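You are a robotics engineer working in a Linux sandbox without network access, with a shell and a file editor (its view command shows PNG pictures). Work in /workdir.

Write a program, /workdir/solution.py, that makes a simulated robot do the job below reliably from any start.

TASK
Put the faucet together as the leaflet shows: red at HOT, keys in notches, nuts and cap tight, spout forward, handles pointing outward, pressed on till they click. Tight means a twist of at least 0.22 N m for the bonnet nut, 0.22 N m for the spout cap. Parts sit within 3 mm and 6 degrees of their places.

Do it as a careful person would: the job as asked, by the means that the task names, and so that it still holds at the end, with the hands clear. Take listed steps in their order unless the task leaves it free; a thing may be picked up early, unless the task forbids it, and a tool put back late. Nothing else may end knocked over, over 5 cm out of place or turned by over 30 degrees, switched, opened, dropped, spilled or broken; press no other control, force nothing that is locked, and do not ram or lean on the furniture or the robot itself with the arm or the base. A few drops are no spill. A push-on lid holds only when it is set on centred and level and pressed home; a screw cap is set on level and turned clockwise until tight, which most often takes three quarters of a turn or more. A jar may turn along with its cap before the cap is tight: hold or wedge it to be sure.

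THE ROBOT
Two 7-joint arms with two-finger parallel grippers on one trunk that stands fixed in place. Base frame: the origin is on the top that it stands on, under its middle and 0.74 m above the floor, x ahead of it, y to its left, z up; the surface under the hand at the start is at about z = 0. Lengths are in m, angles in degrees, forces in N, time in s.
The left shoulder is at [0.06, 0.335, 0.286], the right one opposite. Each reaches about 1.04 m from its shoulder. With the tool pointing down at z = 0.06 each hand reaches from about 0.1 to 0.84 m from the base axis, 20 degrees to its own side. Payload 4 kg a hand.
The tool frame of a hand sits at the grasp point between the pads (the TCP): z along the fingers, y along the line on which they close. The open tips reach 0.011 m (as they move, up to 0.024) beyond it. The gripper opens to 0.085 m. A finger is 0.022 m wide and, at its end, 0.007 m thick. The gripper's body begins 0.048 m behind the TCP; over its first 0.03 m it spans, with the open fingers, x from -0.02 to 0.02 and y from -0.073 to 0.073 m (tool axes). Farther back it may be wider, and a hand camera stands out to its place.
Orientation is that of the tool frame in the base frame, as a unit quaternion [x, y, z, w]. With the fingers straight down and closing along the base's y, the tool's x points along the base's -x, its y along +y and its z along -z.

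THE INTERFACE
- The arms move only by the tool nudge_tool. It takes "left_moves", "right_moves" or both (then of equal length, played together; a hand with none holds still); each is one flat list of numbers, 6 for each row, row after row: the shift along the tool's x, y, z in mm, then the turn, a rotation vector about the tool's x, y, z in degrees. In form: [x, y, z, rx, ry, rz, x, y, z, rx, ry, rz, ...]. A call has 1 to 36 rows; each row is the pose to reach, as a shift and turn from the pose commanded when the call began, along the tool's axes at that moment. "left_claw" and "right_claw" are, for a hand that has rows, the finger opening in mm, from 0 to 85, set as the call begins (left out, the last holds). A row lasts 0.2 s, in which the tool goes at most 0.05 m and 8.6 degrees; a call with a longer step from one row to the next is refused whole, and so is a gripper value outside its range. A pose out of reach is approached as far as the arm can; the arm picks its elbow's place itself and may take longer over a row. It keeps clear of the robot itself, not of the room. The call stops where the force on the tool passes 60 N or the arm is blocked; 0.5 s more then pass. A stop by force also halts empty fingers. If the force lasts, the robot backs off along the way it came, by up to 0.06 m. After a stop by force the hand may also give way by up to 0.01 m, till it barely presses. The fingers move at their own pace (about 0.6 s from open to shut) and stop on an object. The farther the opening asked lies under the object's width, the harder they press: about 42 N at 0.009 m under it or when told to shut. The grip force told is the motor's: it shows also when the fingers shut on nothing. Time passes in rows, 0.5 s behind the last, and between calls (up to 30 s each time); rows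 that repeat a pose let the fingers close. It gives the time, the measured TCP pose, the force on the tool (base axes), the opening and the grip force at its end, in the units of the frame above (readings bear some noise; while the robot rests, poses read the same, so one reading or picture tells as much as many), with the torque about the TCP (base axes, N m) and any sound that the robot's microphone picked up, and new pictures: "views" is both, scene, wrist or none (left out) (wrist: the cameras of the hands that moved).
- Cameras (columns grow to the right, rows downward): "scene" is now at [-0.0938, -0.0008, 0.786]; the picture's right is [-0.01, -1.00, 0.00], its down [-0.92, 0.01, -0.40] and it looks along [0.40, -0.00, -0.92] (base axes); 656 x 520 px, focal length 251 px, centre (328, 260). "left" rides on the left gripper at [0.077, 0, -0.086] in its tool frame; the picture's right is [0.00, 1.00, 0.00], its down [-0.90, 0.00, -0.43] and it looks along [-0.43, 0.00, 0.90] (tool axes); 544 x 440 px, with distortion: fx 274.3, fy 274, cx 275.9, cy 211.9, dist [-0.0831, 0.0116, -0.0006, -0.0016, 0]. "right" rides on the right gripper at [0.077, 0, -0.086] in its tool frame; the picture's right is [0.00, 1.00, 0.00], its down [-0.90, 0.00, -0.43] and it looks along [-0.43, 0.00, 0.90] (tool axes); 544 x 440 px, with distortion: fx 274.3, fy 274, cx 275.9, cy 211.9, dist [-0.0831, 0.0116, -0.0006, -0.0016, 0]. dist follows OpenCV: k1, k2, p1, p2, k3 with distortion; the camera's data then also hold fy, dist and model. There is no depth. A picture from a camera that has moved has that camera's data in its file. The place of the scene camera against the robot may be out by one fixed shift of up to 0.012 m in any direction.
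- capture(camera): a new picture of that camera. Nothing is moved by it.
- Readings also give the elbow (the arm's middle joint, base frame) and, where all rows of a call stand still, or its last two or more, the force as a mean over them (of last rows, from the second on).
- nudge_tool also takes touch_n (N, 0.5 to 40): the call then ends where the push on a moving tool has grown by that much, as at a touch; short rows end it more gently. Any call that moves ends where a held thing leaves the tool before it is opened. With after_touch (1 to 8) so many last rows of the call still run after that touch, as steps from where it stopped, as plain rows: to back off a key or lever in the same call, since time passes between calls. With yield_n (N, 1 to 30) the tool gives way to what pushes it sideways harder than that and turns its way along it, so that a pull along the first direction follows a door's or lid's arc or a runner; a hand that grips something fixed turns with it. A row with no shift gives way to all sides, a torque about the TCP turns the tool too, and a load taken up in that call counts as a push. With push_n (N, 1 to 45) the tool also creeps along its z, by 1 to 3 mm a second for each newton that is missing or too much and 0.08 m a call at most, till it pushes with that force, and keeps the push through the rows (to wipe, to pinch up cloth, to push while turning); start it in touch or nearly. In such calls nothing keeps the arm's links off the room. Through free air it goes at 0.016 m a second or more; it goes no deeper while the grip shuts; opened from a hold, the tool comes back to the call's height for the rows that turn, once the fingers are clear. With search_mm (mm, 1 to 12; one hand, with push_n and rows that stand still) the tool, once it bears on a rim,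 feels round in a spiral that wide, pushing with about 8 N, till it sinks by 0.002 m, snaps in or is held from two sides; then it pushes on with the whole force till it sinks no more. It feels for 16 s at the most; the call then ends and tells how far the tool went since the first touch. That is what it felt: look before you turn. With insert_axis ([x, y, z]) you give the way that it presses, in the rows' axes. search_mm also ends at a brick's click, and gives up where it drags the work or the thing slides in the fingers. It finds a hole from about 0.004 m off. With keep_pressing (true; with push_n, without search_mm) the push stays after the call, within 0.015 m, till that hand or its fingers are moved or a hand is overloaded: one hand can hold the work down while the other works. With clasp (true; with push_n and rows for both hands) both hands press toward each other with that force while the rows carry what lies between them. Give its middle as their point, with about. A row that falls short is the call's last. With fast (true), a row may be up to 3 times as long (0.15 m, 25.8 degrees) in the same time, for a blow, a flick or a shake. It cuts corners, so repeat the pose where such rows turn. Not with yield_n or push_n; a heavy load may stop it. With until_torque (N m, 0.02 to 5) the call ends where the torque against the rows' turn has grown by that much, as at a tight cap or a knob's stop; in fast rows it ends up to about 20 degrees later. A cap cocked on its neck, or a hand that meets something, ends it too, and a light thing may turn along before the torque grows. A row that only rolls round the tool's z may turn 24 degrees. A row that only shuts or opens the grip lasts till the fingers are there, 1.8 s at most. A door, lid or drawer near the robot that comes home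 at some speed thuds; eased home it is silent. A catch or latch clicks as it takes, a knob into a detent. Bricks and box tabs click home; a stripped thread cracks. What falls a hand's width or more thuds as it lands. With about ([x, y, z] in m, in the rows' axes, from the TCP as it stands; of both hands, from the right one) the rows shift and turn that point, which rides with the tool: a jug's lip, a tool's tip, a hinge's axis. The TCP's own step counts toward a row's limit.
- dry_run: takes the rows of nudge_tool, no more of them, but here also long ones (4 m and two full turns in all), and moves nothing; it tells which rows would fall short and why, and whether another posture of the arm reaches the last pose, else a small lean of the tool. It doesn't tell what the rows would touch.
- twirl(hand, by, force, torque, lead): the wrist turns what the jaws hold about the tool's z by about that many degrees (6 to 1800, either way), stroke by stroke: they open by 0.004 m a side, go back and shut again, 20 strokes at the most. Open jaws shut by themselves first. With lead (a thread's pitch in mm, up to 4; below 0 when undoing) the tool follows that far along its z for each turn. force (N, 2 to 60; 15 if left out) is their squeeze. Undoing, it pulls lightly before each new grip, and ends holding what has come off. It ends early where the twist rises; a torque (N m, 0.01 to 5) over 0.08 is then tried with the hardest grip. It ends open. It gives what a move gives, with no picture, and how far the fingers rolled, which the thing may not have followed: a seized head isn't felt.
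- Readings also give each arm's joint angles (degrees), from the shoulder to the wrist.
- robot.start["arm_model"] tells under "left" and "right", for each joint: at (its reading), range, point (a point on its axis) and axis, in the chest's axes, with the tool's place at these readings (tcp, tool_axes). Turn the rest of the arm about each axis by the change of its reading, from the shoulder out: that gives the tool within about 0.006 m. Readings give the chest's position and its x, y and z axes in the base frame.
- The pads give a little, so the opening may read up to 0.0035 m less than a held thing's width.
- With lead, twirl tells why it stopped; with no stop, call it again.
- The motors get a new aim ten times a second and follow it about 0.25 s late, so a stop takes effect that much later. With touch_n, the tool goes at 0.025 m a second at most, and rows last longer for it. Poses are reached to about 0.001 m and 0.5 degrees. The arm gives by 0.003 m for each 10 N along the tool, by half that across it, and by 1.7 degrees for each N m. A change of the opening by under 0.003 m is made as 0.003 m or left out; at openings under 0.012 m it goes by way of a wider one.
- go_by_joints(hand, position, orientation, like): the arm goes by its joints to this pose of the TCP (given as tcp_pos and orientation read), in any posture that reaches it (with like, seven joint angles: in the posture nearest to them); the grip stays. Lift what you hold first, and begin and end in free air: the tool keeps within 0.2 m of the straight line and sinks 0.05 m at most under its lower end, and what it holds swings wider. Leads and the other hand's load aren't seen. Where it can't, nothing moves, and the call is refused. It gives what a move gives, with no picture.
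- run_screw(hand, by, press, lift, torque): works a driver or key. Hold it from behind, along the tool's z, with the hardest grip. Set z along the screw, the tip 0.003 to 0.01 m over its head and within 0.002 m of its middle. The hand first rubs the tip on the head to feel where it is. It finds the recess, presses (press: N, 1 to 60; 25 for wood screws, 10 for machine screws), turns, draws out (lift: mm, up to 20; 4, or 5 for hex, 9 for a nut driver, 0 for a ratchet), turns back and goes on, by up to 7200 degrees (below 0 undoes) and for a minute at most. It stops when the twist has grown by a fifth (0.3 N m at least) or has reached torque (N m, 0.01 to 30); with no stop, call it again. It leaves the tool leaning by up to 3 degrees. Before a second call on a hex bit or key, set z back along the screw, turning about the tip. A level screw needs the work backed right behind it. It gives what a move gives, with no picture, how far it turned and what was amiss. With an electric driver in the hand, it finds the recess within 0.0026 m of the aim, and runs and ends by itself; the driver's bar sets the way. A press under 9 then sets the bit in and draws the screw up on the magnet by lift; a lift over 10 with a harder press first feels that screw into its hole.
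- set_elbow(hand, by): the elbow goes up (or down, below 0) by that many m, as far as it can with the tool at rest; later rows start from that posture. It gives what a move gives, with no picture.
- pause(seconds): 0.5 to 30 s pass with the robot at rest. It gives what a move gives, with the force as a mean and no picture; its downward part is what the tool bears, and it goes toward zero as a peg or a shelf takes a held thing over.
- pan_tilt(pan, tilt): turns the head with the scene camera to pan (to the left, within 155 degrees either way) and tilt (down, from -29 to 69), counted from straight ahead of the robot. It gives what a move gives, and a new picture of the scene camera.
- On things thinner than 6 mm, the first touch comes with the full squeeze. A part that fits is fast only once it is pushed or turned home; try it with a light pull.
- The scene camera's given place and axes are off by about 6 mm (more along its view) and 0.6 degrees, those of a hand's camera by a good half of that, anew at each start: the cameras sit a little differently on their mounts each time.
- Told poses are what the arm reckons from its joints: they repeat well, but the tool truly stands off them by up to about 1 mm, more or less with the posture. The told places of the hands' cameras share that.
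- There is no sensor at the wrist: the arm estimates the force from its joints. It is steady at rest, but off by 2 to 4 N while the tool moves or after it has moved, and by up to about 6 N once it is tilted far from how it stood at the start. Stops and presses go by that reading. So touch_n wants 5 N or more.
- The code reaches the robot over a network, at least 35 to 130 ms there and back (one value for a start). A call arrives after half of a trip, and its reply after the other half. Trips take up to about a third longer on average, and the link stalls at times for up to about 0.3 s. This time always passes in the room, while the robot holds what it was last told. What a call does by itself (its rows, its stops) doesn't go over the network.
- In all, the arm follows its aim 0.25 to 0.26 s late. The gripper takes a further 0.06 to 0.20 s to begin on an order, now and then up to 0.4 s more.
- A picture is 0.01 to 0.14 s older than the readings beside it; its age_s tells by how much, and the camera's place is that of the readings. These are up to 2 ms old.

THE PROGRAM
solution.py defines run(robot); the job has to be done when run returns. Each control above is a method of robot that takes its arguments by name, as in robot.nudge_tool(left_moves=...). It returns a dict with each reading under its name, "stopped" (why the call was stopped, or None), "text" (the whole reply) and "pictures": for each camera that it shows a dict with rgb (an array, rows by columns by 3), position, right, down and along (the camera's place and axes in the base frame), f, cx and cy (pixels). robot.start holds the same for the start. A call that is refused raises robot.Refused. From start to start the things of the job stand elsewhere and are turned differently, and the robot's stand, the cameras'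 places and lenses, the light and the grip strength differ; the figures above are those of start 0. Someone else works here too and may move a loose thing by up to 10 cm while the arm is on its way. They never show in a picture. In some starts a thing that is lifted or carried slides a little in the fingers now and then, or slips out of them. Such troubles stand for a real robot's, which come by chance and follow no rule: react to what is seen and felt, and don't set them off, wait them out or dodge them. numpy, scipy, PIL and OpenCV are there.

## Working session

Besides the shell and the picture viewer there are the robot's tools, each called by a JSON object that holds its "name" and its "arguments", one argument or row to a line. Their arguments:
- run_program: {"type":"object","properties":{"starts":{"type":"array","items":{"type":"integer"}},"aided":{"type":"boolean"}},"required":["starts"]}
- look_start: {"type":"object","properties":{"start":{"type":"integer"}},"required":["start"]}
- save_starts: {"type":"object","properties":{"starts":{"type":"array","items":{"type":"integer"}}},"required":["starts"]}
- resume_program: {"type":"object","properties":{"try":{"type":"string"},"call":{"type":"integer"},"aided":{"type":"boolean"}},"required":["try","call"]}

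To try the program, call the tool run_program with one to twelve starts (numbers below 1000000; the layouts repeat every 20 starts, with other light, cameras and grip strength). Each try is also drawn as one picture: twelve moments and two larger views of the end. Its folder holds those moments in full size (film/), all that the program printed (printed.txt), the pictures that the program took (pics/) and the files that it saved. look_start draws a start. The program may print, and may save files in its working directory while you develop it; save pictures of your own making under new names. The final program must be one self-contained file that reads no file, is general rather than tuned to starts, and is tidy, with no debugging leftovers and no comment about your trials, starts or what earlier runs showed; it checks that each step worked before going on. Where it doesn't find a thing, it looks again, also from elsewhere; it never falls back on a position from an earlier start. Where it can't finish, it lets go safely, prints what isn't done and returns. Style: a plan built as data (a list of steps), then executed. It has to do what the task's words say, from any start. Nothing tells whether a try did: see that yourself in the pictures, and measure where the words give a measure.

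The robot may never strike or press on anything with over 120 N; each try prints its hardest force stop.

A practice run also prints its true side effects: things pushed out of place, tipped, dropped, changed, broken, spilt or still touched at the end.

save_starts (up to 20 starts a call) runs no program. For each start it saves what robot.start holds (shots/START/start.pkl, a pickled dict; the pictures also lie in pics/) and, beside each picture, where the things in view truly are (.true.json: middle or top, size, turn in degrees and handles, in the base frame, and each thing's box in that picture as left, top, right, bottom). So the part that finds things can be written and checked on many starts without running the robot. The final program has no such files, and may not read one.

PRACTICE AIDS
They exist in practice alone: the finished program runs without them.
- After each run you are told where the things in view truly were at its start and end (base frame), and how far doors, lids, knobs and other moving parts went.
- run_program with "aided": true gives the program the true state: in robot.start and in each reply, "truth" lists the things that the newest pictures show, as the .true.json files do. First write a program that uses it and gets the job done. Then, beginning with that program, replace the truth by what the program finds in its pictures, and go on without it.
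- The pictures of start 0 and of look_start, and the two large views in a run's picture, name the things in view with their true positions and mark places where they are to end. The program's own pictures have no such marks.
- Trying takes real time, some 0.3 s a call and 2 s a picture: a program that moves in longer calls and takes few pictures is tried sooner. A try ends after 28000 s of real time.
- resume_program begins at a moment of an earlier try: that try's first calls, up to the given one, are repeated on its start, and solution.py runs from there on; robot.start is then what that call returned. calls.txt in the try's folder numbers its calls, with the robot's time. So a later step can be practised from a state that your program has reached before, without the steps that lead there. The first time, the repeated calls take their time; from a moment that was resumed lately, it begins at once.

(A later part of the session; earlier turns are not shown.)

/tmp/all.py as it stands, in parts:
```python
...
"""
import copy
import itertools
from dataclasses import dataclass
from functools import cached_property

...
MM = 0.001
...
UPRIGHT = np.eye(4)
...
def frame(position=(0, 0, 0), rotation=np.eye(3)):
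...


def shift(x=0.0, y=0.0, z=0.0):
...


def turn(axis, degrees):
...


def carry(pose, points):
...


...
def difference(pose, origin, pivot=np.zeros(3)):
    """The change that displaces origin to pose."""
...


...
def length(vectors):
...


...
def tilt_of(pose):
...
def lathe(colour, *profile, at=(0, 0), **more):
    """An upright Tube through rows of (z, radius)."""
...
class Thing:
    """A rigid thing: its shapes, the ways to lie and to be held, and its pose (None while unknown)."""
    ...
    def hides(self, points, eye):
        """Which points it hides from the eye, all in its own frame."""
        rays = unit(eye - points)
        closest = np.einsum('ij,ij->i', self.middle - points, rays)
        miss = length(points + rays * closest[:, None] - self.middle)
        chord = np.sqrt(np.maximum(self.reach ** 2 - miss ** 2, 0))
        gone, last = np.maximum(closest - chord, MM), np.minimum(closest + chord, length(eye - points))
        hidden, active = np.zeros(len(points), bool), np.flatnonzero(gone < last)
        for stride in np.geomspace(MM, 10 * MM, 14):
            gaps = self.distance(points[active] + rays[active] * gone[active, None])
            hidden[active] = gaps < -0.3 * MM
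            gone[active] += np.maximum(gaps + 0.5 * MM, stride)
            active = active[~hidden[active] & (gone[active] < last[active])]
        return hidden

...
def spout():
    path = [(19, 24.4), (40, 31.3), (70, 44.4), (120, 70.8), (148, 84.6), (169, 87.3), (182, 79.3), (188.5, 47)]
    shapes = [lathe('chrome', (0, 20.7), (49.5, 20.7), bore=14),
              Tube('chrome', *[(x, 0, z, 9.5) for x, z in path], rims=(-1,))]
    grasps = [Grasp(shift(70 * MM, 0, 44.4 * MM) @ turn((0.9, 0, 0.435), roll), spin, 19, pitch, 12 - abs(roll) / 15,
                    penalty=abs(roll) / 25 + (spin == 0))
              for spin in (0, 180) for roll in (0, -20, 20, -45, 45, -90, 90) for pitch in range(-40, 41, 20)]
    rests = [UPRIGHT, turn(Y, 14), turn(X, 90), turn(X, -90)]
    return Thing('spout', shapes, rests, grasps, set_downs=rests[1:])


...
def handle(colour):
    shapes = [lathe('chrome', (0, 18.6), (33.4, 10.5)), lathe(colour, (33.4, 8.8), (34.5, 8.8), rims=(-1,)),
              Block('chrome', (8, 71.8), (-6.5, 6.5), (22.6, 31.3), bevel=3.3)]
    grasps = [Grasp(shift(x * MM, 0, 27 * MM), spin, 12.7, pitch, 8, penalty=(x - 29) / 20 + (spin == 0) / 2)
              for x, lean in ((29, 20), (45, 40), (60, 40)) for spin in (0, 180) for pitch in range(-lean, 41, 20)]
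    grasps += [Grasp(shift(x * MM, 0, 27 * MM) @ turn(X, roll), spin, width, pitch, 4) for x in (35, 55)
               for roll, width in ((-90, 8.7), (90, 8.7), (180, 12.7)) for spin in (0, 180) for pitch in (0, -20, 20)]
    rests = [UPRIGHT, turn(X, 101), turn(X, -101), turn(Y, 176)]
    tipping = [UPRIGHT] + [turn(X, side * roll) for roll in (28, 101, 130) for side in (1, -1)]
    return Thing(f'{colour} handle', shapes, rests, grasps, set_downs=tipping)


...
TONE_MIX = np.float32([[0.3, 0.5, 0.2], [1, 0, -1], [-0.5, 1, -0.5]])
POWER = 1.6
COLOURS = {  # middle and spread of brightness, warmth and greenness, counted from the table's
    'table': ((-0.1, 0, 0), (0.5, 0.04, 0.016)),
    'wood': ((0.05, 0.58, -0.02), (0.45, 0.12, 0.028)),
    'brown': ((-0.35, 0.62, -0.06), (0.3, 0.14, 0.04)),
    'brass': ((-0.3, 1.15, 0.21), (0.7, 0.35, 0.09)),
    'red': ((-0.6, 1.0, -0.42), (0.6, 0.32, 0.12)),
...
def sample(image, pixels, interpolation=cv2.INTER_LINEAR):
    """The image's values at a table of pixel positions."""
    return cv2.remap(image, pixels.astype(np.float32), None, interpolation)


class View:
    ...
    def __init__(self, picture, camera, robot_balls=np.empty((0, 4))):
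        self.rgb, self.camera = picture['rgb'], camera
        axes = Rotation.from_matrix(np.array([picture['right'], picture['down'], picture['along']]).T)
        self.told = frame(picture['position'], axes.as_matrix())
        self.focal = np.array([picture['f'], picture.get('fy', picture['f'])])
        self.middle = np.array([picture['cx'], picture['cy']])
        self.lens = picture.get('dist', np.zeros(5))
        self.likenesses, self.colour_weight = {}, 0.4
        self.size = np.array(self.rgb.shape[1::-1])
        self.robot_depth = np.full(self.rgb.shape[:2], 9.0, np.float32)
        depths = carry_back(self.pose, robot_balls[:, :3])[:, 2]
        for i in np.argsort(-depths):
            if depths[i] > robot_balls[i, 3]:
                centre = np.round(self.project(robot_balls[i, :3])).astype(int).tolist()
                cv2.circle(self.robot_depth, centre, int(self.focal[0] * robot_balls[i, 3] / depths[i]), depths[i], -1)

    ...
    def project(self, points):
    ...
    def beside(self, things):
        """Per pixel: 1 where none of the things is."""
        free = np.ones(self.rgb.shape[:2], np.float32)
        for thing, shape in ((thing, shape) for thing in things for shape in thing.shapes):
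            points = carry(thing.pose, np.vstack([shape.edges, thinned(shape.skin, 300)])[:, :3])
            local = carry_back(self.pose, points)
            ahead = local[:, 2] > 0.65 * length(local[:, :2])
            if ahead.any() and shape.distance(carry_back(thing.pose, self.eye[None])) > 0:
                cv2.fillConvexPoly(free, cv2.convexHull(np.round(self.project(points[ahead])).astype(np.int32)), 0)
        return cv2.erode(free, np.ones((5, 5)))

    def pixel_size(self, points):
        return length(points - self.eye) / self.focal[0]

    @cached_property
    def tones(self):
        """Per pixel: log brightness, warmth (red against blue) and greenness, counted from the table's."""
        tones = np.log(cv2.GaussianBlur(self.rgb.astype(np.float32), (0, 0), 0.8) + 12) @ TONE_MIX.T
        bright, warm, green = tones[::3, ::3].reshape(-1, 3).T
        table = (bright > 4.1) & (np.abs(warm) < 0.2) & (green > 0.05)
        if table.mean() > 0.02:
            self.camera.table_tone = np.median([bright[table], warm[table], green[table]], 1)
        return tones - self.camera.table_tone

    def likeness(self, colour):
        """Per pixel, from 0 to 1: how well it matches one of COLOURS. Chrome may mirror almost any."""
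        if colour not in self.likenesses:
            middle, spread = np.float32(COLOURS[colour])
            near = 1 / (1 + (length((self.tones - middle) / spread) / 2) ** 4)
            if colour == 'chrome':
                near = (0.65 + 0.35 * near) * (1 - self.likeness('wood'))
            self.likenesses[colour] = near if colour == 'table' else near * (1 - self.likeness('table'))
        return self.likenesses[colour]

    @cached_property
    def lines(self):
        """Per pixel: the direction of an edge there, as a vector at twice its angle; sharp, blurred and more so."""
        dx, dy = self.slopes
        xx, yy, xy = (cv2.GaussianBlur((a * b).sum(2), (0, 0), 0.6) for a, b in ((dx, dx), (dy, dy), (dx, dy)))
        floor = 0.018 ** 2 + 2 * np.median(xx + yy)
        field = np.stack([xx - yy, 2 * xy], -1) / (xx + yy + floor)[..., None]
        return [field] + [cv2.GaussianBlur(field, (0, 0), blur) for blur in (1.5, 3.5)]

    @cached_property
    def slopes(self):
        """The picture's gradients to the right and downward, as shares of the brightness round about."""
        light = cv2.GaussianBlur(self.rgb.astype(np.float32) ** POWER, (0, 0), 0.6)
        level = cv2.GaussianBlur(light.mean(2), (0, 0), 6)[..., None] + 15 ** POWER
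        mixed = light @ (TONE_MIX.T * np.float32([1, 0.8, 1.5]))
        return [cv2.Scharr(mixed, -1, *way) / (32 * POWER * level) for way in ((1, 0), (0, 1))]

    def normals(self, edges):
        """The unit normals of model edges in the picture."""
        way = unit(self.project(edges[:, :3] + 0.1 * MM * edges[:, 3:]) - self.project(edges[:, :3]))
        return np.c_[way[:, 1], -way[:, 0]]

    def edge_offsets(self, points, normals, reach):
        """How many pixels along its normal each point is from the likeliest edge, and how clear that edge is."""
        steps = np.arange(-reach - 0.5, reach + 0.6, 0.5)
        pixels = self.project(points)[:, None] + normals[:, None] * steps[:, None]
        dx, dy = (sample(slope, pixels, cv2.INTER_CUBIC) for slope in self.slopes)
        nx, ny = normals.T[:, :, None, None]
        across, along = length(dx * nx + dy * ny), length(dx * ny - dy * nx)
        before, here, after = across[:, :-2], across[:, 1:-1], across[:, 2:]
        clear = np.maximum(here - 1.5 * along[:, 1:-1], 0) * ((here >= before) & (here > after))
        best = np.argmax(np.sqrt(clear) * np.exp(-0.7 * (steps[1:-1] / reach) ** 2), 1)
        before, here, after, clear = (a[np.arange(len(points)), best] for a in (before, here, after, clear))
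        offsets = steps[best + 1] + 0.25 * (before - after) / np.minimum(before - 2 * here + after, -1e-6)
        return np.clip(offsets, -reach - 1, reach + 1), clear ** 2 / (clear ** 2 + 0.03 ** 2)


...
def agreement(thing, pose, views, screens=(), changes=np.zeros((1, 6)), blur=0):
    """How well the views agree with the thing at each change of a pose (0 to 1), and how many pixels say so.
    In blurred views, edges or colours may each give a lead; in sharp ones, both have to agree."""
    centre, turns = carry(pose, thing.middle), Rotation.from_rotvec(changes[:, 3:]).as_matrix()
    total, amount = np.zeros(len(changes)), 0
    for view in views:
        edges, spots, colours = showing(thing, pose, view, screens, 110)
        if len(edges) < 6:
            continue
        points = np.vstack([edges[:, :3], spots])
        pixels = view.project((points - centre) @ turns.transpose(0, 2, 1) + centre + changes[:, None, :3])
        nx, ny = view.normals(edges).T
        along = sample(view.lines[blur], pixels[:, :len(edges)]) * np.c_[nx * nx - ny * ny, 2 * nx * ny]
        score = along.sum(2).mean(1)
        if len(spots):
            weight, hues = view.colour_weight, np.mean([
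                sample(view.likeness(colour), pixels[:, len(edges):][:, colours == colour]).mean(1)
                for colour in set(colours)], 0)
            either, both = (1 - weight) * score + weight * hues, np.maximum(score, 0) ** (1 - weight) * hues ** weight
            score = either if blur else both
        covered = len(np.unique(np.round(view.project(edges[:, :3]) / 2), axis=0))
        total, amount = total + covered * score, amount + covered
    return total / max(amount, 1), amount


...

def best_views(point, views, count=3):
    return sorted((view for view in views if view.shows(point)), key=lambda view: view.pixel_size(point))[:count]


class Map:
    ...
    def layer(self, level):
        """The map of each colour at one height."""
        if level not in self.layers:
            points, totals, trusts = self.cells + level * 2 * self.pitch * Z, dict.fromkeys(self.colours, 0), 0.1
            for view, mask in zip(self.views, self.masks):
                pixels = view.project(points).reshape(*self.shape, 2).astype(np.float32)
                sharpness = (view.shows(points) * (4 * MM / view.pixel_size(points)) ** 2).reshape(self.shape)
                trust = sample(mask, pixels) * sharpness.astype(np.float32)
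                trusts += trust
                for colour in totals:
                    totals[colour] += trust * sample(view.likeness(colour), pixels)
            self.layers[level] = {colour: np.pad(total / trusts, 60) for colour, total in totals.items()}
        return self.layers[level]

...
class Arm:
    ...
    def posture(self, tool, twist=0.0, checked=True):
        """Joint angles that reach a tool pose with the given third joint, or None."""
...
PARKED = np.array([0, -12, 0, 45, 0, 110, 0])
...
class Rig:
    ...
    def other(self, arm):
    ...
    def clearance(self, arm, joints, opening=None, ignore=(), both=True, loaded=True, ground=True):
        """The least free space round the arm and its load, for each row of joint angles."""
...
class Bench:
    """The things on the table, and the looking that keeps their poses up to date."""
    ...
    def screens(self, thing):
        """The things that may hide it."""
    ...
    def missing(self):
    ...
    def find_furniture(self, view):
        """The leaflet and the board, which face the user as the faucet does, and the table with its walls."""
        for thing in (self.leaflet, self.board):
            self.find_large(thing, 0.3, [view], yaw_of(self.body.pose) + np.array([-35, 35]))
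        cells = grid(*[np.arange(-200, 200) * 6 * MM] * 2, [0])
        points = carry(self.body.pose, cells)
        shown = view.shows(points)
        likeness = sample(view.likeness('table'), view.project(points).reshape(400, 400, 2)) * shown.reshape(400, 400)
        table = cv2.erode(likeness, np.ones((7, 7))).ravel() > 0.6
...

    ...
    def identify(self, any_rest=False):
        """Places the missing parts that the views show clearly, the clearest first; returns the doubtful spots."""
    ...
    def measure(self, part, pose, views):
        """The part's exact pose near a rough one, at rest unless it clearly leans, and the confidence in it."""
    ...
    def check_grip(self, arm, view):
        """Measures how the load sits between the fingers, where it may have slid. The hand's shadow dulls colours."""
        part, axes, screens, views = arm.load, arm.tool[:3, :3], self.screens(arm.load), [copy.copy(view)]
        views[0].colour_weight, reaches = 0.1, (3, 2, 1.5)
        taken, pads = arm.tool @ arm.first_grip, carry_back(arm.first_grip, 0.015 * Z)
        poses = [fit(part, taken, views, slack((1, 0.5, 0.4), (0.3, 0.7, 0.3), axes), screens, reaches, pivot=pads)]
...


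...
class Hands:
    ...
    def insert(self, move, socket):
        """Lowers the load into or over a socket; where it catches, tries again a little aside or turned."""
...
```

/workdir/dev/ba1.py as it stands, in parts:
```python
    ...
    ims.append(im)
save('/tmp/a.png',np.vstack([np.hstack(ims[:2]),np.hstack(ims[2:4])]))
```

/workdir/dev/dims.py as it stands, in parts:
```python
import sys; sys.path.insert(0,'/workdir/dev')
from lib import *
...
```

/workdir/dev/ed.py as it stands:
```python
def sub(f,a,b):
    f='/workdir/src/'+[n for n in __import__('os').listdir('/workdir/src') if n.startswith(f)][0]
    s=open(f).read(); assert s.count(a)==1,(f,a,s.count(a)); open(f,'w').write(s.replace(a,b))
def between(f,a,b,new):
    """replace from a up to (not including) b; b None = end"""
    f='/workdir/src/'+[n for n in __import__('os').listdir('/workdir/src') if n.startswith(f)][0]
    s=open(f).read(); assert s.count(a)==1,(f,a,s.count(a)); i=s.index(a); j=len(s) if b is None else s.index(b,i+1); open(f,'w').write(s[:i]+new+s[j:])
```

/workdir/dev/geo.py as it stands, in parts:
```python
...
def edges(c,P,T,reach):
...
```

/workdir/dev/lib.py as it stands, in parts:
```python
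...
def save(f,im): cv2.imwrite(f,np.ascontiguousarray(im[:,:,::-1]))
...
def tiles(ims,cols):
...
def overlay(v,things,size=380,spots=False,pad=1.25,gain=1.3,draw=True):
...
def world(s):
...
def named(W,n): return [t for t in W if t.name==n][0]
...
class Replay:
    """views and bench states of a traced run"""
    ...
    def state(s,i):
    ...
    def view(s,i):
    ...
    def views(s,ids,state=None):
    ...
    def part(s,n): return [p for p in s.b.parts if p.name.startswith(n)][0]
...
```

```bash
cd /workdir; sed -n 9,16p /tmp/mon.txt; grep -E "wall" runs/015_start1/trace.txt | cut -c1-260; grep -A60 "SPOUT OVER" runs/015_start1/trace.txt | grep -v -E "socket|confirm|closed"| cut -c1-150 | head -42; echo; grep -v "no free way" runs/015_start0/trace.txt | head -22 | cut -c1-150
```

```text
11:14:20
%CPU   RSS CMD
 1.4     0 [kswapd0]
 0.3 13364 /process_api --firecracker-init --addr 0.0.0.0:2024 --max-ws-buffer-size 32768 --block-local-connections --lo
 0.3     0 [kdamond.0]
 0.0     0 [kworker/1:1H-kblockd]
Mem:            3984         346        3511          13         346        3638
   0.0 #0 FIND THE FAUCET AND ITS PARTS [wall 0 cpu 1 rss 110]
 112.6 #29 RED CARTRIDGE INTO HOT, KEY IN THE NOTCH [wall 237 cpu 83 rss 563]
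 165.5 #52 BLUE CARTRIDGE INTO COLD, KEY IN THE NOTCH [wall 338 cpu 94 rss 563]
 216.8 #75 BONNET NUT TIGHT AT HOT [wall 444 cpu 104 rss 563]
 365.4 #107 BONNET NUT TIGHT AT COLD [wall 785 cpu 113 rss 563]
 511.1 #140 DIVERTER INTO THE POST [wall 1142 cpu 122 rss 563]
 583.7 #179 BEARING RING OVER THE POST [wall 1273 cpu 135 rss 563]
 642.3 #205 SPOUT OVER THE POST [wall 1386 cpu 143 rss 563]
1253.7 #421 SPOUT CAP TIGHT [wall 2519 cpu 365 rss 563]
1410.1 #454 SPOUT FORWARD [wall 2870 cpu 373 rss 563]
1419.6 #459 RED HANDLE CLICKED ON AT HOT, OUTWARD [wall 2887 cpu 376 rss 563]
1482.4 #491 BLUE HANDLE CLICKED ON AT COLD, OUTWARD [wall 3009 cpu 386 rss 563]
1546.1 #524 HANDS CLEAR [wall 3129 cpu 395 rss 563]
1550.6 #526 END wall 3136 cpu 395 {'go_by_joints': [157.0, 868.0, 609.0], 'pan_tilt': [2.0, 6.0, 2.0], 'capture': [128.0, 168.0, 0.0], 'nudge_tool': [233.0, 988.0, 665.0], 'twirl': [6.0, 711.0, 275.0]}
 642.3 #205 SPOUT OVER THE POST [wall 1386 cpu 143 rss 563]
 650.4 #208 SETBACK no free way for the left arm
 655.2 #210   inspect spout v53 v54 0.48 at [404.3 314.4  19.2] tilt 89  err[ 1.4 -1.2 -1.4] tilt 89/90 yaw 86.0
 655.2 #210   move left to [ 143.8 -172.6   20.4] tilt 90 cost 9.4 lean 12>14 open 43
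 694.9 #221   grip v56 0.25 z 49.8 moved [ 0.7  0.3  0.7 -0.   0.4  0.1] err[-1.1 -1.  -0.4] tilt 90/91 yaw -142.6
 711.7 #230   inspect spout v57 v58 0.54 at [ 146.  -174.    20.2] tilt 90  err[-0.2 -0.9 -1.5] tilt 90/90 yaw 86.3
 711.7 #230   move left to [ 143.8 -172.6   20.4] tilt 90 cost 7.5 lean 9>6 open 43
 750.6 #239   grip v60 0.35 z 51.3 moved [ 1.2  1.5 -1.1  0.1 -0.5 -0.3] err[ 1.5  0.9 -1.1] tilt 90/91 yaw -172.1
 766.6 #248   inspect spout v61 v62 0.54 at [ 142.5 -173.6   20.2] tilt 90  err[-0.  -0.  -1.5] tilt 90/90 yaw 86.6
 766.6 #248   move left to [ 143.8 -172.6   20.4] tilt 90 cost 7.5 lean 9>6 open 43
 803.6 #257   grip v64 0.30 z 51.2 moved [ 0.7  0.  -0.4  0.1 -0.2  0.3] err[ 0.1  0.2 -0.6] tilt 90/90 yaw -176.6
 819.2 #266   inspect spout v65 v66 0.54 at [ 144.3 -175.4   20.7] tilt 90  err[-1.1 -0.  -1.5] tilt 90/90 yaw 86.2
 819.2 #266   move left to [ 143.8 -172.6   20.4] tilt 90 cost 7.5 lean 9>6 open 43
 859.2 #275   grip v68 0.36 z 51.4 moved [ 0.9  1.7 -0.8  0.  -0.4 -0.5] err[ 2.   0.4 -0.5] tilt 91/91 yaw -135.5
 874.7 #284   inspect spout v69 v70 0.54 at [ 142.5 -174.7   20.3] tilt 90  err[-0.4 -0.1 -1.5] tilt 90/90 yaw 86.9
 874.7 #284   move left to [ 143.8 -172.6   20.4] tilt 90 cost 7.5 lean 9>6 open 43
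 910.7 #293   grip v72 0.34 z 51.2 moved [ 0.9  2.1 -0.9 -0.  -0.4 -0.8] err[ 1.5  0.1 -0.6] tilt 91/90 yaw -128.4
 926.2 #302   inspect spout v73 v74 0.53 at [ 143.4 -174.3   20.3] tilt 90  err[-0.5  0.1 -1.5] tilt 90/90 yaw 86.7
 926.2 #302   move left to [ 143.8 -172.6   20.4] tilt 90 cost 7.5 lean 9>6 open 43
 963.6 #311   grip v76 0.33 z 50.4 moved [ 0.   1.6  0.1 -0.  -0.1 -0.6] err[ 0.6 -0.2 -0.8] tilt 90/90 yaw -126.8
 979.3 #320   inspect spout v77 v78 0.55 at [ 144.  -173.9   20.1] tilt 90  err[-1.  -0.1 -1.7] tilt 90/90 yaw 87.0
 979.3 #320   move left to [ 143.8 -172.6   20.4] tilt 90 cost 7.5 lean 9>6 open 43
1017.2 #329   grip v80 0.34 z 50.9 moved [ 1.   1.6 -1.   0.  -0.4 -0.4] err[ 1.6  0.7 -0.3] tilt 90/90 yaw -164.2
1024.1 #333 SETBACK the spout does not stay in its place
1041.8 #342   found; missing [] 1 views
1052.0 #346   inspect spout v84 v85 0.51 at [ 142.4 -174.4   20.1] tilt 90  err[-1.9  0.1 -4.3] tilt 90/90 yaw 85.8
1052.0 #346   move left to [ 143.8 -172.6   20.4] tilt 90 cost 7.6 lean 10>6 open 43
1086.8 #355   grip v87 0.30 z 50.8 moved [ 0.2  0.5 -0.3  0.  -0.   0. ] err[ 0.4 -0.3 -3.5] tilt 90/90 yaw -90.2
1102.2 #364   inspect spout v88 v89 0.54 at [ 145.  -173.6   20.1] tilt 90  err[ 1.2 -2.   3.1] tilt 90/90 yaw 88.0
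1102.2 #364   move right to [145.4 -71.1   5. ] tilt 14 cost 9.8 lean 45>45 open 33
1149.6 #373     nudge_tool stopped in row 12 (right hand): the force on the tool changed by as mu  
1166.7 #378   grip v91 0.50 z 54.4 moved [ 1.7 -0.8 -2.6  0.8  5.  -0.6] err[-0.4  0.7 -1.3] tilt 18/18 yaw -0.3
1171.4 #380     nudge_tool stopped in row 8 (right hand): the force on the tool changed by as muc  
1187.2 #387   inspect spout v92 v93 0.63 at [145.6 -73.3   4.9] tilt 14  err[ 0.6 -0.5 -1.6] tilt 14/14 yaw -0.6
1187.2 #387   move left final cost 3.3 lean 14>0 open 43
1214.5 #397   grip v95 0.40 z 175.5 moved [-0.6  0.4 -0.4  0.1 -0.2  0.1] err[-0.9 -0.3 -0.6] tilt 0/1 yaw -0.4
1219.3 #400   grip v96 0.38 z 132.7 moved [-1.1 -0.2 -1.  -0.  -0.7 -0.1] err[-0.7  0.4 -0.6] tilt 0/1 yaw -0.1
1222.7 #401     nudge_tool stopped in row 8 (left hand): the force on the tool changed by as much  
1222.7 #402   grip v97 0.37 z 114.0 moved [-0.3 -0.1 -0.5  0.  -0.3  0. ] err[-0.8 -0.  -0.9] tilt 1/1 yaw -0.0
1226.2 #404   grip v98 0.39 z 174.6 moved [ 0.3  0.   0.2 -0.1  0.1  0. ] err[-1.1 -0.1 -0.4] tilt 1/1 yaw -0.1

   0.0 #0 FIND THE FAUCET AND ITS PARTS [wall 0 cpu 1 rss 110]
 504.2 #64   found; missing ['blue handle'] 1 views
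 504.2 #64 RED CARTRIDGE INTO HOT, KEY IN THE NOTCH [wall 1154 cpu 456 rss 710]
 516.5 #70   inspect red cartridge v25 v26 0.78 at [ 165.3 -232.9   -0.6] tilt 0  err[-2.7  2.1 -1.5] tilt 0/0 yaw 0.5
 516.5 #70   move left final cost 3.3 lean 0>0 open 34
 523.4 #73   confirm v27 0.80 err[-2.6  2.3 -1.5] tilt 0/0 yaw 0.5
 528.7 #76   closed 10.0/10.0
 535.3 #80   grip v28 0.49 z 117.6 moved [-0.6  0.2 -0.   0.  -0.1  0. ] err[-2.1  3.2 -1.3] tilt 0/0 yaw 0.7
 535.3 #80   socket [-0.7 -0.5  0. ] 0.75 err[-1.8  0.9 -0.2] tilt 0/0 yaw -0.4
 558.9 #93   inspect red cartridge v29 v30 v31 v32 0.72 at [ 349.8 -158.5   71.7] tilt 0 NOKEY err[-1.2  2.5 -1.1] tilt 0/0 yaw -1.5
 558.9 #93 BLUE CARTRIDGE INTO COLD, KEY IN THE NOTCH [wall 1255 cpu 469 rss 710]
 558.9 #93 SETBACK no place to park the left arm
 558.9 #93 SETBACK no place to park the left arm
 558.9 #93 SETBACK no place to park the left arm
 558.9 #93 SETBACK no place to park the left arm
 558.9 #93 SETBACK no place to park the left arm
 558.9 #93 SETBACK no place to park the left arm
 558.9 #93 SETBACK no place to park the left arm
 558.9 #93 HANDS CLEAR [wall 1255 cpu 469 rss 710]
 558.9 #93 SETBACK no place to park the left arm
 558.9 #93 SETBACK no place to park the left arm
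 558.9 #93 SETBACK no place to park the left arm
```

```bash
cd /workdir && grep -E "^[0-9]{2}:|Mem:" /tmp/mon.txt | paste - - | awk '{print $1,$4,$5}' | head -12; wc -l /tmp/mon.txt; grep -v -E "kworker|kswapd|kdamond|process_api|versions.py|CPU|Mem|^[0-9]{2}:" /tmp/mon.txt | sort | uniq -c | sort -rn | head -5; cat runs/014_start7/printed.txt runs/014_start12/printed.txt; ls runs/014_start7/pics | tr '\n' ' '; cat runs/014_start7/trace.txt
```

```text
11:13:20 355 3488
11:14:20 346 3511
11:15:20 566 3271
11:16:20 721 3128
11:17:20 1235 2613
11:18:20 1246 2612
11:19:20 1244 2621
11:20:20 1240 2651
11:21:20 1243 2660
11:22:20 1271 2631
11:23:20 1260 2649
11:24:20 1259 2648
320 /tmp/mon.txt
000_left.json 000_left.png 000_right.json 000_right.png 000_scene.json 000_scene.png 004_scene.json 004_scene.png 006_right.json 006_right.png 009_right.json 009_right.png 011_right.json 011_right.png 014_right.json 014_right.png 019_left.json 019_left.png 021_left.json 021_left.png 024_left.json 024_left.png 027_left.json 027_left.png 031_left.json 031_left.png 034_left.json 034_left.png    0.0 #0 FIND THE FAUCET AND ITS PARTS
```

```bash
cd /workdir && grep -A22 "#404 " runs/015_start1/trace.txt | grep -v -E "confirm|closed"| cut -c1-150 | head -12; grep -A16 "SPOUT OVER" runs/014_start11/trace.txt | grep -v -E "confirm|closed"| cut -c1-150; grep -h -A1 "SPOUT FORW" runs/01[345]*/trace.txt | grep inspect | cut -c1-150;  grep -c "nudge_tool stopped" runs/015_start1/trace.txt; rm -f /tmp/a.png; python3 - <<'E'
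import sys; sys.path.insert(0,'dev')
from lib import *
R=Replay('015_start0'); a=R.state(32); rig=R.rig
print(a.joints.round(), rig.other(a).joints.round(), a.tool[:3,3])
start=a.posture(a.tool,a.joints[2],False); print(start.round(), rig.clearance(a,start[None])*1000, rig.clearance(a,start[None],both=False)*1000)
goal=PARKED+np.r_[np.zeros(6),a.joints[6]]; print(rig.clearance(a,np.linspace(start,goal,12))*1000)
for i in (29,30,31): R.state(i); print(a.joints.round())
V=R.views(list(range(0,25)),25); t=R.part('blue h'); t.pose=frame([.1,.167,0])@turn(Z,88)@shift(-.027,-.017)@t.rests[2]
vs=best_views(t.centre,V,5); print([V.index(v) for v in vs])
ims=[overlay(v,[t],220,pad=1.6,draw=False) for v in vs]
for r in t.rests[1:3]:
  for yaw in (88,-92):
    sc,p=R.b.measure(t,frame([.1,.167,0])@turn(Z,yaw)@frame(-carry(r,t.middle)*(1,1,0))@r,vs[:3]); print(round(sc,2),carry(p,t.middle),tilt_of(p))
    if sc>.35: best=p
t.pose=best; ims+=[overlay(v,[t],220,pad=1.6) for v in vs]
save('/tmp/a.png',tiles(ims,5))
E
```

```text
1226.2 #404   grip v98 0.39 z 174.6 moved [ 0.3  0.   0.2 -0.1  0.1  0. ] err[-1.1 -0.1 -0.4] tilt 1/1 yaw -0.1
1226.2 #404   socket [ 0.3 -0.7  0. ] 0.62 err[ 0.6 -1.3 -0.8] tilt 0/0 yaw -0.2
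1231.0 #406     nudge_tool stopped in row 10 (left hand): the force on the tool changed by as muc  
1231.0 #407   grip v99 0.39 z 142.5 moved [-0.2  0.  -1.4  0.  -1.  -0. ] err[-1.1  0.3 -0.6] tilt 1/1 yaw -0.1
1233.5 #409   grip v100 0.39 z 174.3 moved [-0.2  0.2  0.3  0.   0.1 -0.1] err[-0.9 -0.5 -0.9] tilt 1/1 yaw -0.2
1233.5 #409   socket [ 0.  -0.5  0. ] 0.62 err[ 0.4 -1.1 -0.8] tilt 0/0 yaw -0.2
1238.3 #412   grip v101 0.39 z 132.7 moved [-0.1 -0.4 -0.   0.  -0.   0.1] err[-0.6 -0.1 -0.9] tilt 0/0 yaw -0.1
1243.9 #413     nudge_tool stopped in row 16 (left hand): the force on the tool changed by as muc  
1243.9 #414   grip v102 0.35 z 81.2 moved [-0.9 -0.  -0.8 -0.1 -0.7 -0.1] err[-0.  -0.5 -0.9] tilt 1/1 yaw -0.2
1253.7 #421   inspect spout v103 v104 0.60 at [ 400.2 -211.    78.4] tilt 0  err[ 1.5 -0.9 -1.3] tilt 0/2 yaw -0.1
1253.7 #421 SPOUT CAP TIGHT [wall 2519 cpu 365 rss 563]
1265.8 #425   inspect spout cap v105 v106 0.64 at [297.8 114.8   9.3] tilt 0  err[ 0.8 -0.2  0.3] tilt 0/0
 679.7 #190 SPOUT OVER THE POST
 693.8 #195   inspect spout v49 v50 0.64 at [445.8 316.    8.5] tilt 0  err[ 1.1  0.4 -2.1] tilt 0/0 yaw 0.4
 693.8 #195   move left final cost 4.0 lean 0>0 open 43
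 727.2 #208   grip v52 0.55 z 177.4 moved [ 1.3 -0.9 -3.2  0.   2.5 -0.4] err[-0.5  0.6 -0.9] tilt 2/3 yaw 0.1
 727.2 #208   socket [-0.6  0.4 -0. ] 0.79 err[-0.4  0.5 -0.4] tilt 0/0 yaw 0.1
 732.2 #211   grip v53 0.54 z 132.4 moved [-0.1  0.5  0.8 -0.  -0.4  0.4] err[ 0.   0.3 -0.7] tilt 0/1 yaw -0.1
 737.5 #213   grip v54 0.41 z 79.4 moved [-0.7  0.2  0.6 -0.1 -0.7 -0.1] err[0.6 0.6 0.1] tilt 0/2 yaw 0.4
 748.9 #220   inspect spout v55 v56 0.63 at [ 400.2 -160.3   78.6] tilt 0  err[ 1.8 -0.4 -0.6] tilt 0/2 yaw 0.1
 748.9 #220 SPOUT CAP TIGHT
 764.1 #225   inspect spout cap v57 v58 0.73 at [241.8 165.8   8.7] tilt 0  err[-0.2 -0.2 -0.3] tilt 0/0
 764.1 #225   move right final cost 3.1 lean 0>0 open 64
 793.7 #237   grip v60 0.62 z 173.8 moved [-0.2 -0.5 -0.6  0.  -0.   0. ] err[-0.7 -0.4 -0.2] tilt 0/1
 793.7 #237   socket [-0.6  0.3  0. ] 0.65 err[-0.4  0.4  0.1] tilt 0/0 yaw 0.6
 921.9 #304   inspect spout v85 v86 0.58 at [ 401.3 -110.5   80.7] tilt 1  err[ 0.4 -0.1 -3.2] tilt 1/0 yaw -0.0
 927.2 #259   inspect spout v64 v65 0.56 at [ 400.3 -159.8   79.5] tilt 0  err[-0.2 -0.4 -1.8] tilt 0/0 yaw 0.2
1419.6 #459   inspect spout v112 v113 0.59 at [ 401.4 -210.3   79.8] tilt 0  err[ 0.8 -0.3 -1.9] tilt 0/0 yaw 0.7
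14
[ -53.   32.    1.   84.  -14.   54. -126.] [ -2. -12.  -1.  45.   2. 110. 163.] [ 0.35 -0.15  0.2 ]
[ -54.   33.    1.   83.  -14.   54. -126.] [49.76] [49.76]
[49.76 50.   50.   50.   50.   50.   50.   47.85 43.33 38.28 29.03  5.99]
[-72.  28.   0.  97.  23.  44. -67.]
[-51.  43.  -0.  64. -14.  78. -67.]
[ -74.   48.    1.   59.   18.   81. -118.]
[14, 10, 9, 15, 16]
0.29 [0.09 0.16 0.01] 101.0
0.33 [0.11 0.18 0.01] 101.0
0.53 [0.1  0.17 0.01] 101.0
0.25 [0.08 0.18 0.01] 101.0
```

View /tmp/a.png

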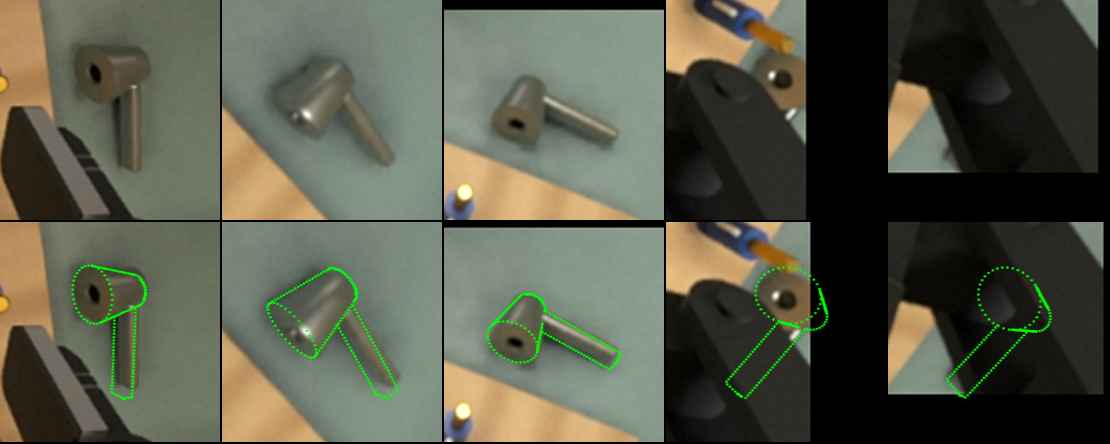

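```bash
cd /workdir && python3 - <<'E'
import sys; sys.path.insert(0,'dev')
from lib import *
from scipy.optimize import minimize
def settle(t,com,R0):
    P=np.vstack([t.skin[:,:3]]+[s.edges[:,:3] for s in t.shapes if isinstance(s,Tube)])-np.array(com)*MM
    f=lambda w:-(P@(Rotation.from_rotvec([*w,0]).as_matrix()@R0[:3,:3])[2]).min()*1e3
    r=minimize(f,[0,0],method='Nelder-Mead',options=dict(initial_simplex=[[0,0],[.03,0],[0,.03]],xatol=1e-5,fatol=1e-6))
    up=(Rotation.from_rotvec([*r.x,0]).as_matrix()@R0[:3,:3])[2]
    print(t.name,up,'tilt',np.degrees(np.arccos(up[2])).round(1),'azim',np.degrees(np.arctan2(up[1],up[0])).round(1))
h=handle('red')
for R0 in (turn(X,101),turn(Y,176)): settle(h,(10,0,17),R0)
s=spout()
for R0 in (turn(X,90),turn(Y,14)): settle(s,(60,0,42),R0)
print((turn(X,101)@turn(Z,-5))[2,:3],(turn(X,90)@turn(Z,-3.4))[2,:3])
R=Replay('015_start0'); V=R.views([9,10,14],25); t=R.part('blue h')
for a in (0,-4,-8):
    t.rests[1]=turn(X,101)@turn(Z,a); t.rests[2]=turn(X,-101)@turn(Z,-a); t.rests=[shift(z=-carry(w,t.skin[:,:3])[:,2].min())@w for w in t.rests]
    r=t.rests[2]; sc,p=R.b.measure(t,frame([.1,.167,0])@turn(Z,88)@frame(-carry(r,t.middle)*(1,1,0))@r,V); print(a,round(sc,2),p[2,:3],carry(p,t.middle)*1000)
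E
```

```text
red handle [-0.07  0.97 -0.24] tilt 103.6 azim 93.9
red handle [-0.05  0.   -1.  ] tilt 177.0 azim 180.0
spout [-0.06  1.   -0.  ] tilt 90.0 azim 93.4
spout [-0.26 -0.02  0.97] tilt 15.0 azim -175.0
[-0.09  0.98 -0.19] [-0.06  1.    0.  ]
0 0.53 [ 0.   -0.98 -0.19] [101.32 168.33  14.86]
-4 0.54 [-0.07 -0.98 -0.19] [100.81 168.17  13.26]
-8 0.56 [-0.14 -0.97 -0.19] [101.13 167.4   14.47]
```

```bash
cd /workdir && python3 - <<'E'
import sys; sys.path.insert(0,'/workdir/dev')
from ed import *
sub('c',"    rests = [UPRIGHT, turn(Y, 14), turn(X, 90), turn(X, -90)]\n","    rests = [UPRIGHT, turn(Y, 14)] + [turn(X, side * 90) @ turn(Z, -side * 3.4) for side in (1, -1)]\n")
between('c',"    rests = [UPRIGHT, turn(X, 101)","    return Thing(f'{colour} handle'",'''    on_side = [turn(X, side * 101) @ turn(Z, -side * 6) for side in (1, -1)]
    rests = [UPRIGHT, *on_side, turn(Y, 177)]
    tipping = [UPRIGHT, turn(X, 28), turn(X, -28), *on_side, turn(X, 130), turn(X, -130)]
''')
sub('c',"[lathe('chrome', (0, 18.6), (33.4, 10.5)), lathe(colour,","[lathe('chrome', (0, 18.6), (33.4, 10.5), bore=5.4), lathe(colour,")
# memory
sub('a',"from functools import cached_property","from functools import cached_property, lru_cache")
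sub('d',"        self.likenesses, self.colour_weight = {}, 0.4\n","        self.colour_weight = 0.4\n")
between('d',"    @cached_property\n    def tones(","    def normals(",'''    def tones(self):
        """Per pixel: log brightness, warmth (red against blue) and greenness, counted from the table's."""
        tones = np.log(cv2.GaussianBlur(self.rgb.astype(np.float32), (0, 0), 0.8) + 12) @ TONE_MIX.T
        bright, warm, green = tones[::3, ::3].reshape(-1, 3).T
        table = (bright > 4.1) & (np.abs(warm) < 0.2) & (green > 0.05)
        if table.mean() > 0.02:
            self.camera.table_tone = np.median([bright[table], warm[table], green[table]], 1)
        return tones - self.camera.table_tone

    @cached_property
    def colour_maps(self):
        """For each of COLOURS, per pixel, from 0 to 255: how well it matches. Chrome may mirror almost any."""
        tones, maps = self.tones(), {}
        for colour, (middle, spread) in COLOURS.items():
            near = 1 / (1 + (length((tones - np.float32(middle)) / np.float32(spread)) / 2) ** 4)
            if colour == 'chrome':
                near = (0.65 + 0.35 * near) * (1 - maps['wood'])
            maps[colour] = near * (1 - maps.get('table', 0))
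        return {colour: (255 * near).astype(np.uint8) for colour, near in maps.items()}

    def likeness(self, colour, pixels):
        """How well the picture matches a colour at a table of pixel positions, from 0 to 1."""
        return sample(self.colour_maps[colour], pixels) / np.float32(255)

    @lru_cache(maxsize=5)
    def lines(self):
        """Per pixel: the direction of an edge there, as a vector at twice its angle; sharp, blurred and more so."""
        dx, dy = self.slopes()
        xx, yy, xy = (cv2.GaussianBlur(np.einsum('ijk,ijk->ij', a, b), (0, 0), 0.6)
                      for a, b in ((dx, dx), (dy, dy), (dx, dy)))
        floor = 0.018 ** 2 + 2 * np.median((xx + yy)[::3, ::3])
        field = np.stack([xx - yy, 2 * xy], -1) / (xx + yy + floor)[..., None]
        return [field] + [cv2.GaussianBlur(field, (0, 0), blur) for blur in (1.5, 3.5)]

    @lru_cache(maxsize=5)
    def slopes(self):
        """The picture's gradients to the right and downward, as shares of the brightness round about."""
        light = cv2.GaussianBlur(cv2.LUT(self.rgb, np.arange(256, dtype=np.float32) ** POWER), (0, 0), 0.6)
        level = cv2.GaussianBlur(light @ np.float32([1, 1, 1]) / 3, (0, 0), 6)[..., None] + 15 ** POWER
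        mixed = light @ (TONE_MIX.T * np.float32([1, 0.8, 1.5]))
        return [cv2.Scharr(mixed, -1, *way) / (32 * POWER * level) for way in ((1, 0), (0, 1))]

''')
sub('d',"for slope in self.slopes)","for slope in self.slopes())")
sub('d',"self.rgb, self.camera = picture['rgb'], camera","self.rgb, self.camera = np.ascontiguousarray(picture['rgb'], np.uint8), camera")
sub('d',"free = np.ones(self.rgb.shape[:2], np.float32)","free = np.ones(self.rgb.shape[:2], np.uint8)")
sub('e',"view.lines[blur]","view.lines()[blur]")
sub('e',"sample(view.likeness(colour), pixels[:, len(edges):][:, colours == colour]).mean(1)","view.likeness(colour, pixels[:, len(edges):][:, colours == colour]).mean(1)")
sub('e',"trust * sample(view.likeness(colour), pixels)","trust * view.likeness(colour, pixels)")
sub('e',"    return cv2" if 0 else "def best_views(","def best_views(")
sub('h',"sample(view.likeness('table'), view.project(points).reshape(400, 400, 2))","view.likeness('table', view.project(points).reshape(400, 400, 2))")
sub('h',"self.screens(arm.load), [copy.copy(view)]\n        views[0].colour_weight, reaches = 0.1, (3, 2, 1.5)\n","self.screens(arm.load), [view]\n        view.colour_weight, reaches = 0.1, (3, 2, 1.5)\n")
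sub('a',"import copy\n","")
sub('d',"return cv2.remap(image, pixels.astype(np.float32), None, interpolation)","return cv2.remap(image, pixels.astype(np.float32, copy=False), None, interpolation)")
E
cat > /tmp/t22.py <<'E'
import sys,resource; sys.path.insert(0,'/workdir/dev')
from lib import *
import cProfile,pstats
R=Replay('015_start0'); b=R.b; V=R.views(list(range(0,11)),25); b.views=V
true=[p.pose for p in b.parts]
for p in b.parts: p.pose=None
og=Bench.guess
def g(s,part,chart,any_rest):
    t0=time.time(); G=og(s,part,chart,any_rest); print(part.name,any_rest,round(time.time()-t0,1),[(round(float(a),2),*(carry(p,part.middle)[:2]*1000).round().astype(int).tolist(),round(tilt_of(p))) for a,p in sorted(G,key=lambda g:-g[0])[:4]]); return G
Bench.guess=g
pr=cProfile.Profile(); pr.enable(); b.identify(); pr.disable()
print([p.name for p in b.missing()],time.process_time(),resource.getrusage(0).ru_maxrss//1024)
pstats.Stats(pr).sort_stats('tottime').print_stats(12)
E
python3 /tmp/t22.py | cut -c1-150 | grep -v "^$"
```

```text
spout False 4.5 [(0.46, 252, 282, 0), (0.45, 256, 287, 0), (0.24, 511, -71, 0), (0.24, 543, -24, 0)]
red handle False 4.2 [(0.65, 367, 141, 0), (0.52, 413, 122, 0), (0.48, 387, 115, 0), (0.45, 414, 158, 0)]
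blue handle False 1.9 [(0.28, 197, 150, 0), (0.28, 204, 147, 0), (0.28, 165, 127, 0), (0.27, 168, 135, 0)]
red cartridge False 3.3 [(0.61, 166, -232, 0), (0.42, 190, 123, 0), (0.23, 392, 140, 0), (0.17, 394, 211, 0)]
blue cartridge False 1.8 [(0.61, 190, 123, 0), (0.61, 190, 123, 0), (0.47, 166, -232, 0), (0.1, 337, 74, 0)]
spout cap False 1.8 [(0.68, 261, 49, 0), (0.39, 101, 140, 0), (0.22, 338, 137, 0), (0.18, 496, -117, 0)]
bonnet nut False 1.7 [(0.67, 323, 66, 0), (0.6, 377, 74, 0), (0.59, 259, 48, 0), (0.37, 101, 144, 0)]
bearing ring False 1.4 [(0.69, 169, -29, 0), (0.69, 169, -29, 0), (0.52, 169, -25, 0), (0.21, 80, -599, 0)]
diverter False 1.7 [(0.22, 109, 133, 0), (0.2, 533, -120, 0), (0.18, 567, -121, 0), (0.15, 261, 42, 0)]
spout True 13.8 [(0.55, 261, 302, 14), (0.54, 261, 302, 14), (0.5, 260, 295, 14), (0.46, 252, 282, 0)]
blue handle True 15.8 [(0.42, 482, -101, 177), (0.39, 491, -122, 177), (0.38, 493, -122, 177), (0.37, 503, -122, 177)]
diverter True 12.8 [(0.43, 469, -110, 90), (0.42, 466, -114, 90), (0.34, 521, -121, 90), (0.34, 522, -122, 90)]
blue handle True 17.0 [(0.42, 482, -101, 177), (0.39, 491, -122, 177), (0.38, 493, -122, 177), (0.37, 503, -122, 177)]
diverter True 14.6 [(0.43, 469, -110, 90), (0.42, 466, -114, 90), (0.34, 521, -121, 90), (0.34, 522, -122, 90)]
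['blue handle', 'diverter'] 99.538090365 375
         29582621 function calls (29581462 primitive calls) in 98.099 seconds
   Ordered by: internal time
   List reduced from 312 to 12 due to restriction <12>
   ncalls  tottime  percall  cumtime  percall filename:lineno(function)
   636366   19.012    0.000   43.820    0.000 /tmp/all.py:170(distance)
    14324    6.811    0.000    9.573    0.001 /tmp/all.py:438(project)
    21445    6.636    0.000   64.281    0.003 /tmp/all.py:245(hides)
  1046384    5.800    0.000   18.009    0.000 /tmp/all.py:107(outside)
  1408931    5.799    0.000    5.799    0.000 {method 'reduce' of 'numpy.ufunc' objects}
  3438000    5.767    0.000    5.767    0.000 /tmp/all.py:110(<genexpr>)
  1048061    4.715    0.000   20.434    0.000 {built-in method builtins.sum}
  1606942    4.519    0.000    4.519    0.000 {built-in method numpy._core._multiarray_umath.c_einsum}
      651    3.598    0.006   70.477    0.108 /tmp/all.py:605(agreement)
   829843    3.066    0.000    6.695    0.000 /tmp/all.py:75(length)
    61898    2.767    0.000    2.767    0.000 /tmp/all.py:49(carry_back)
   298848    2.580    0.000    8.153    0.000 /tmp/all.py:130(distance)
```

```bash
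cd /workdir && python3 - <<'E'
import sys; sys.path.insert(0,'/workdir/dev')
from ed import *
sub('b',"        for stride in np.geomspace(MM, 10 * MM, 14):\n","        for stride in MM * 1.2 ** np.arange(14):\n            if not len(active):\n                break\n")
E
rm -f /tmp/a.png; python3 - <<'E'
import sys; sys.path.insert(0,'/workdir/dev')
from lib import *
R=Replay('015_start0'); b=R.b; V=R.views(list(range(0,11)),25); W=world(0)
for t in (b.leaflet,b.board,b.body): print((difference(t.pose,named(W,t.name).pose)*[1e3,1e3,1e3,57,57,57]).round(1))
ims=[]
for v in [V[0]]+best_views(np.array([.49,-.12,.01]),V,2):
    im=v.rgb.copy(); m=v.beside([b.leaflet]); im[m==0]=im[m==0]*.7+(0,0,60); cv2.circle(im,v.project(np.array([.49,-.12,.01])).round().astype(int).tolist(),5,(255,0,0)); ims.append(cv2.resize(im,(440,356)))
save('/tmp/a.png',tiles(ims,3))
E
```

```text
[-1.   0.2  0.   0.  -0.  -0.3]
[-0.6  1.2 -0.8  0.   0.  -0.2]
[-1.1  1.5 -0.1  0.1  0.  -0.4]
```

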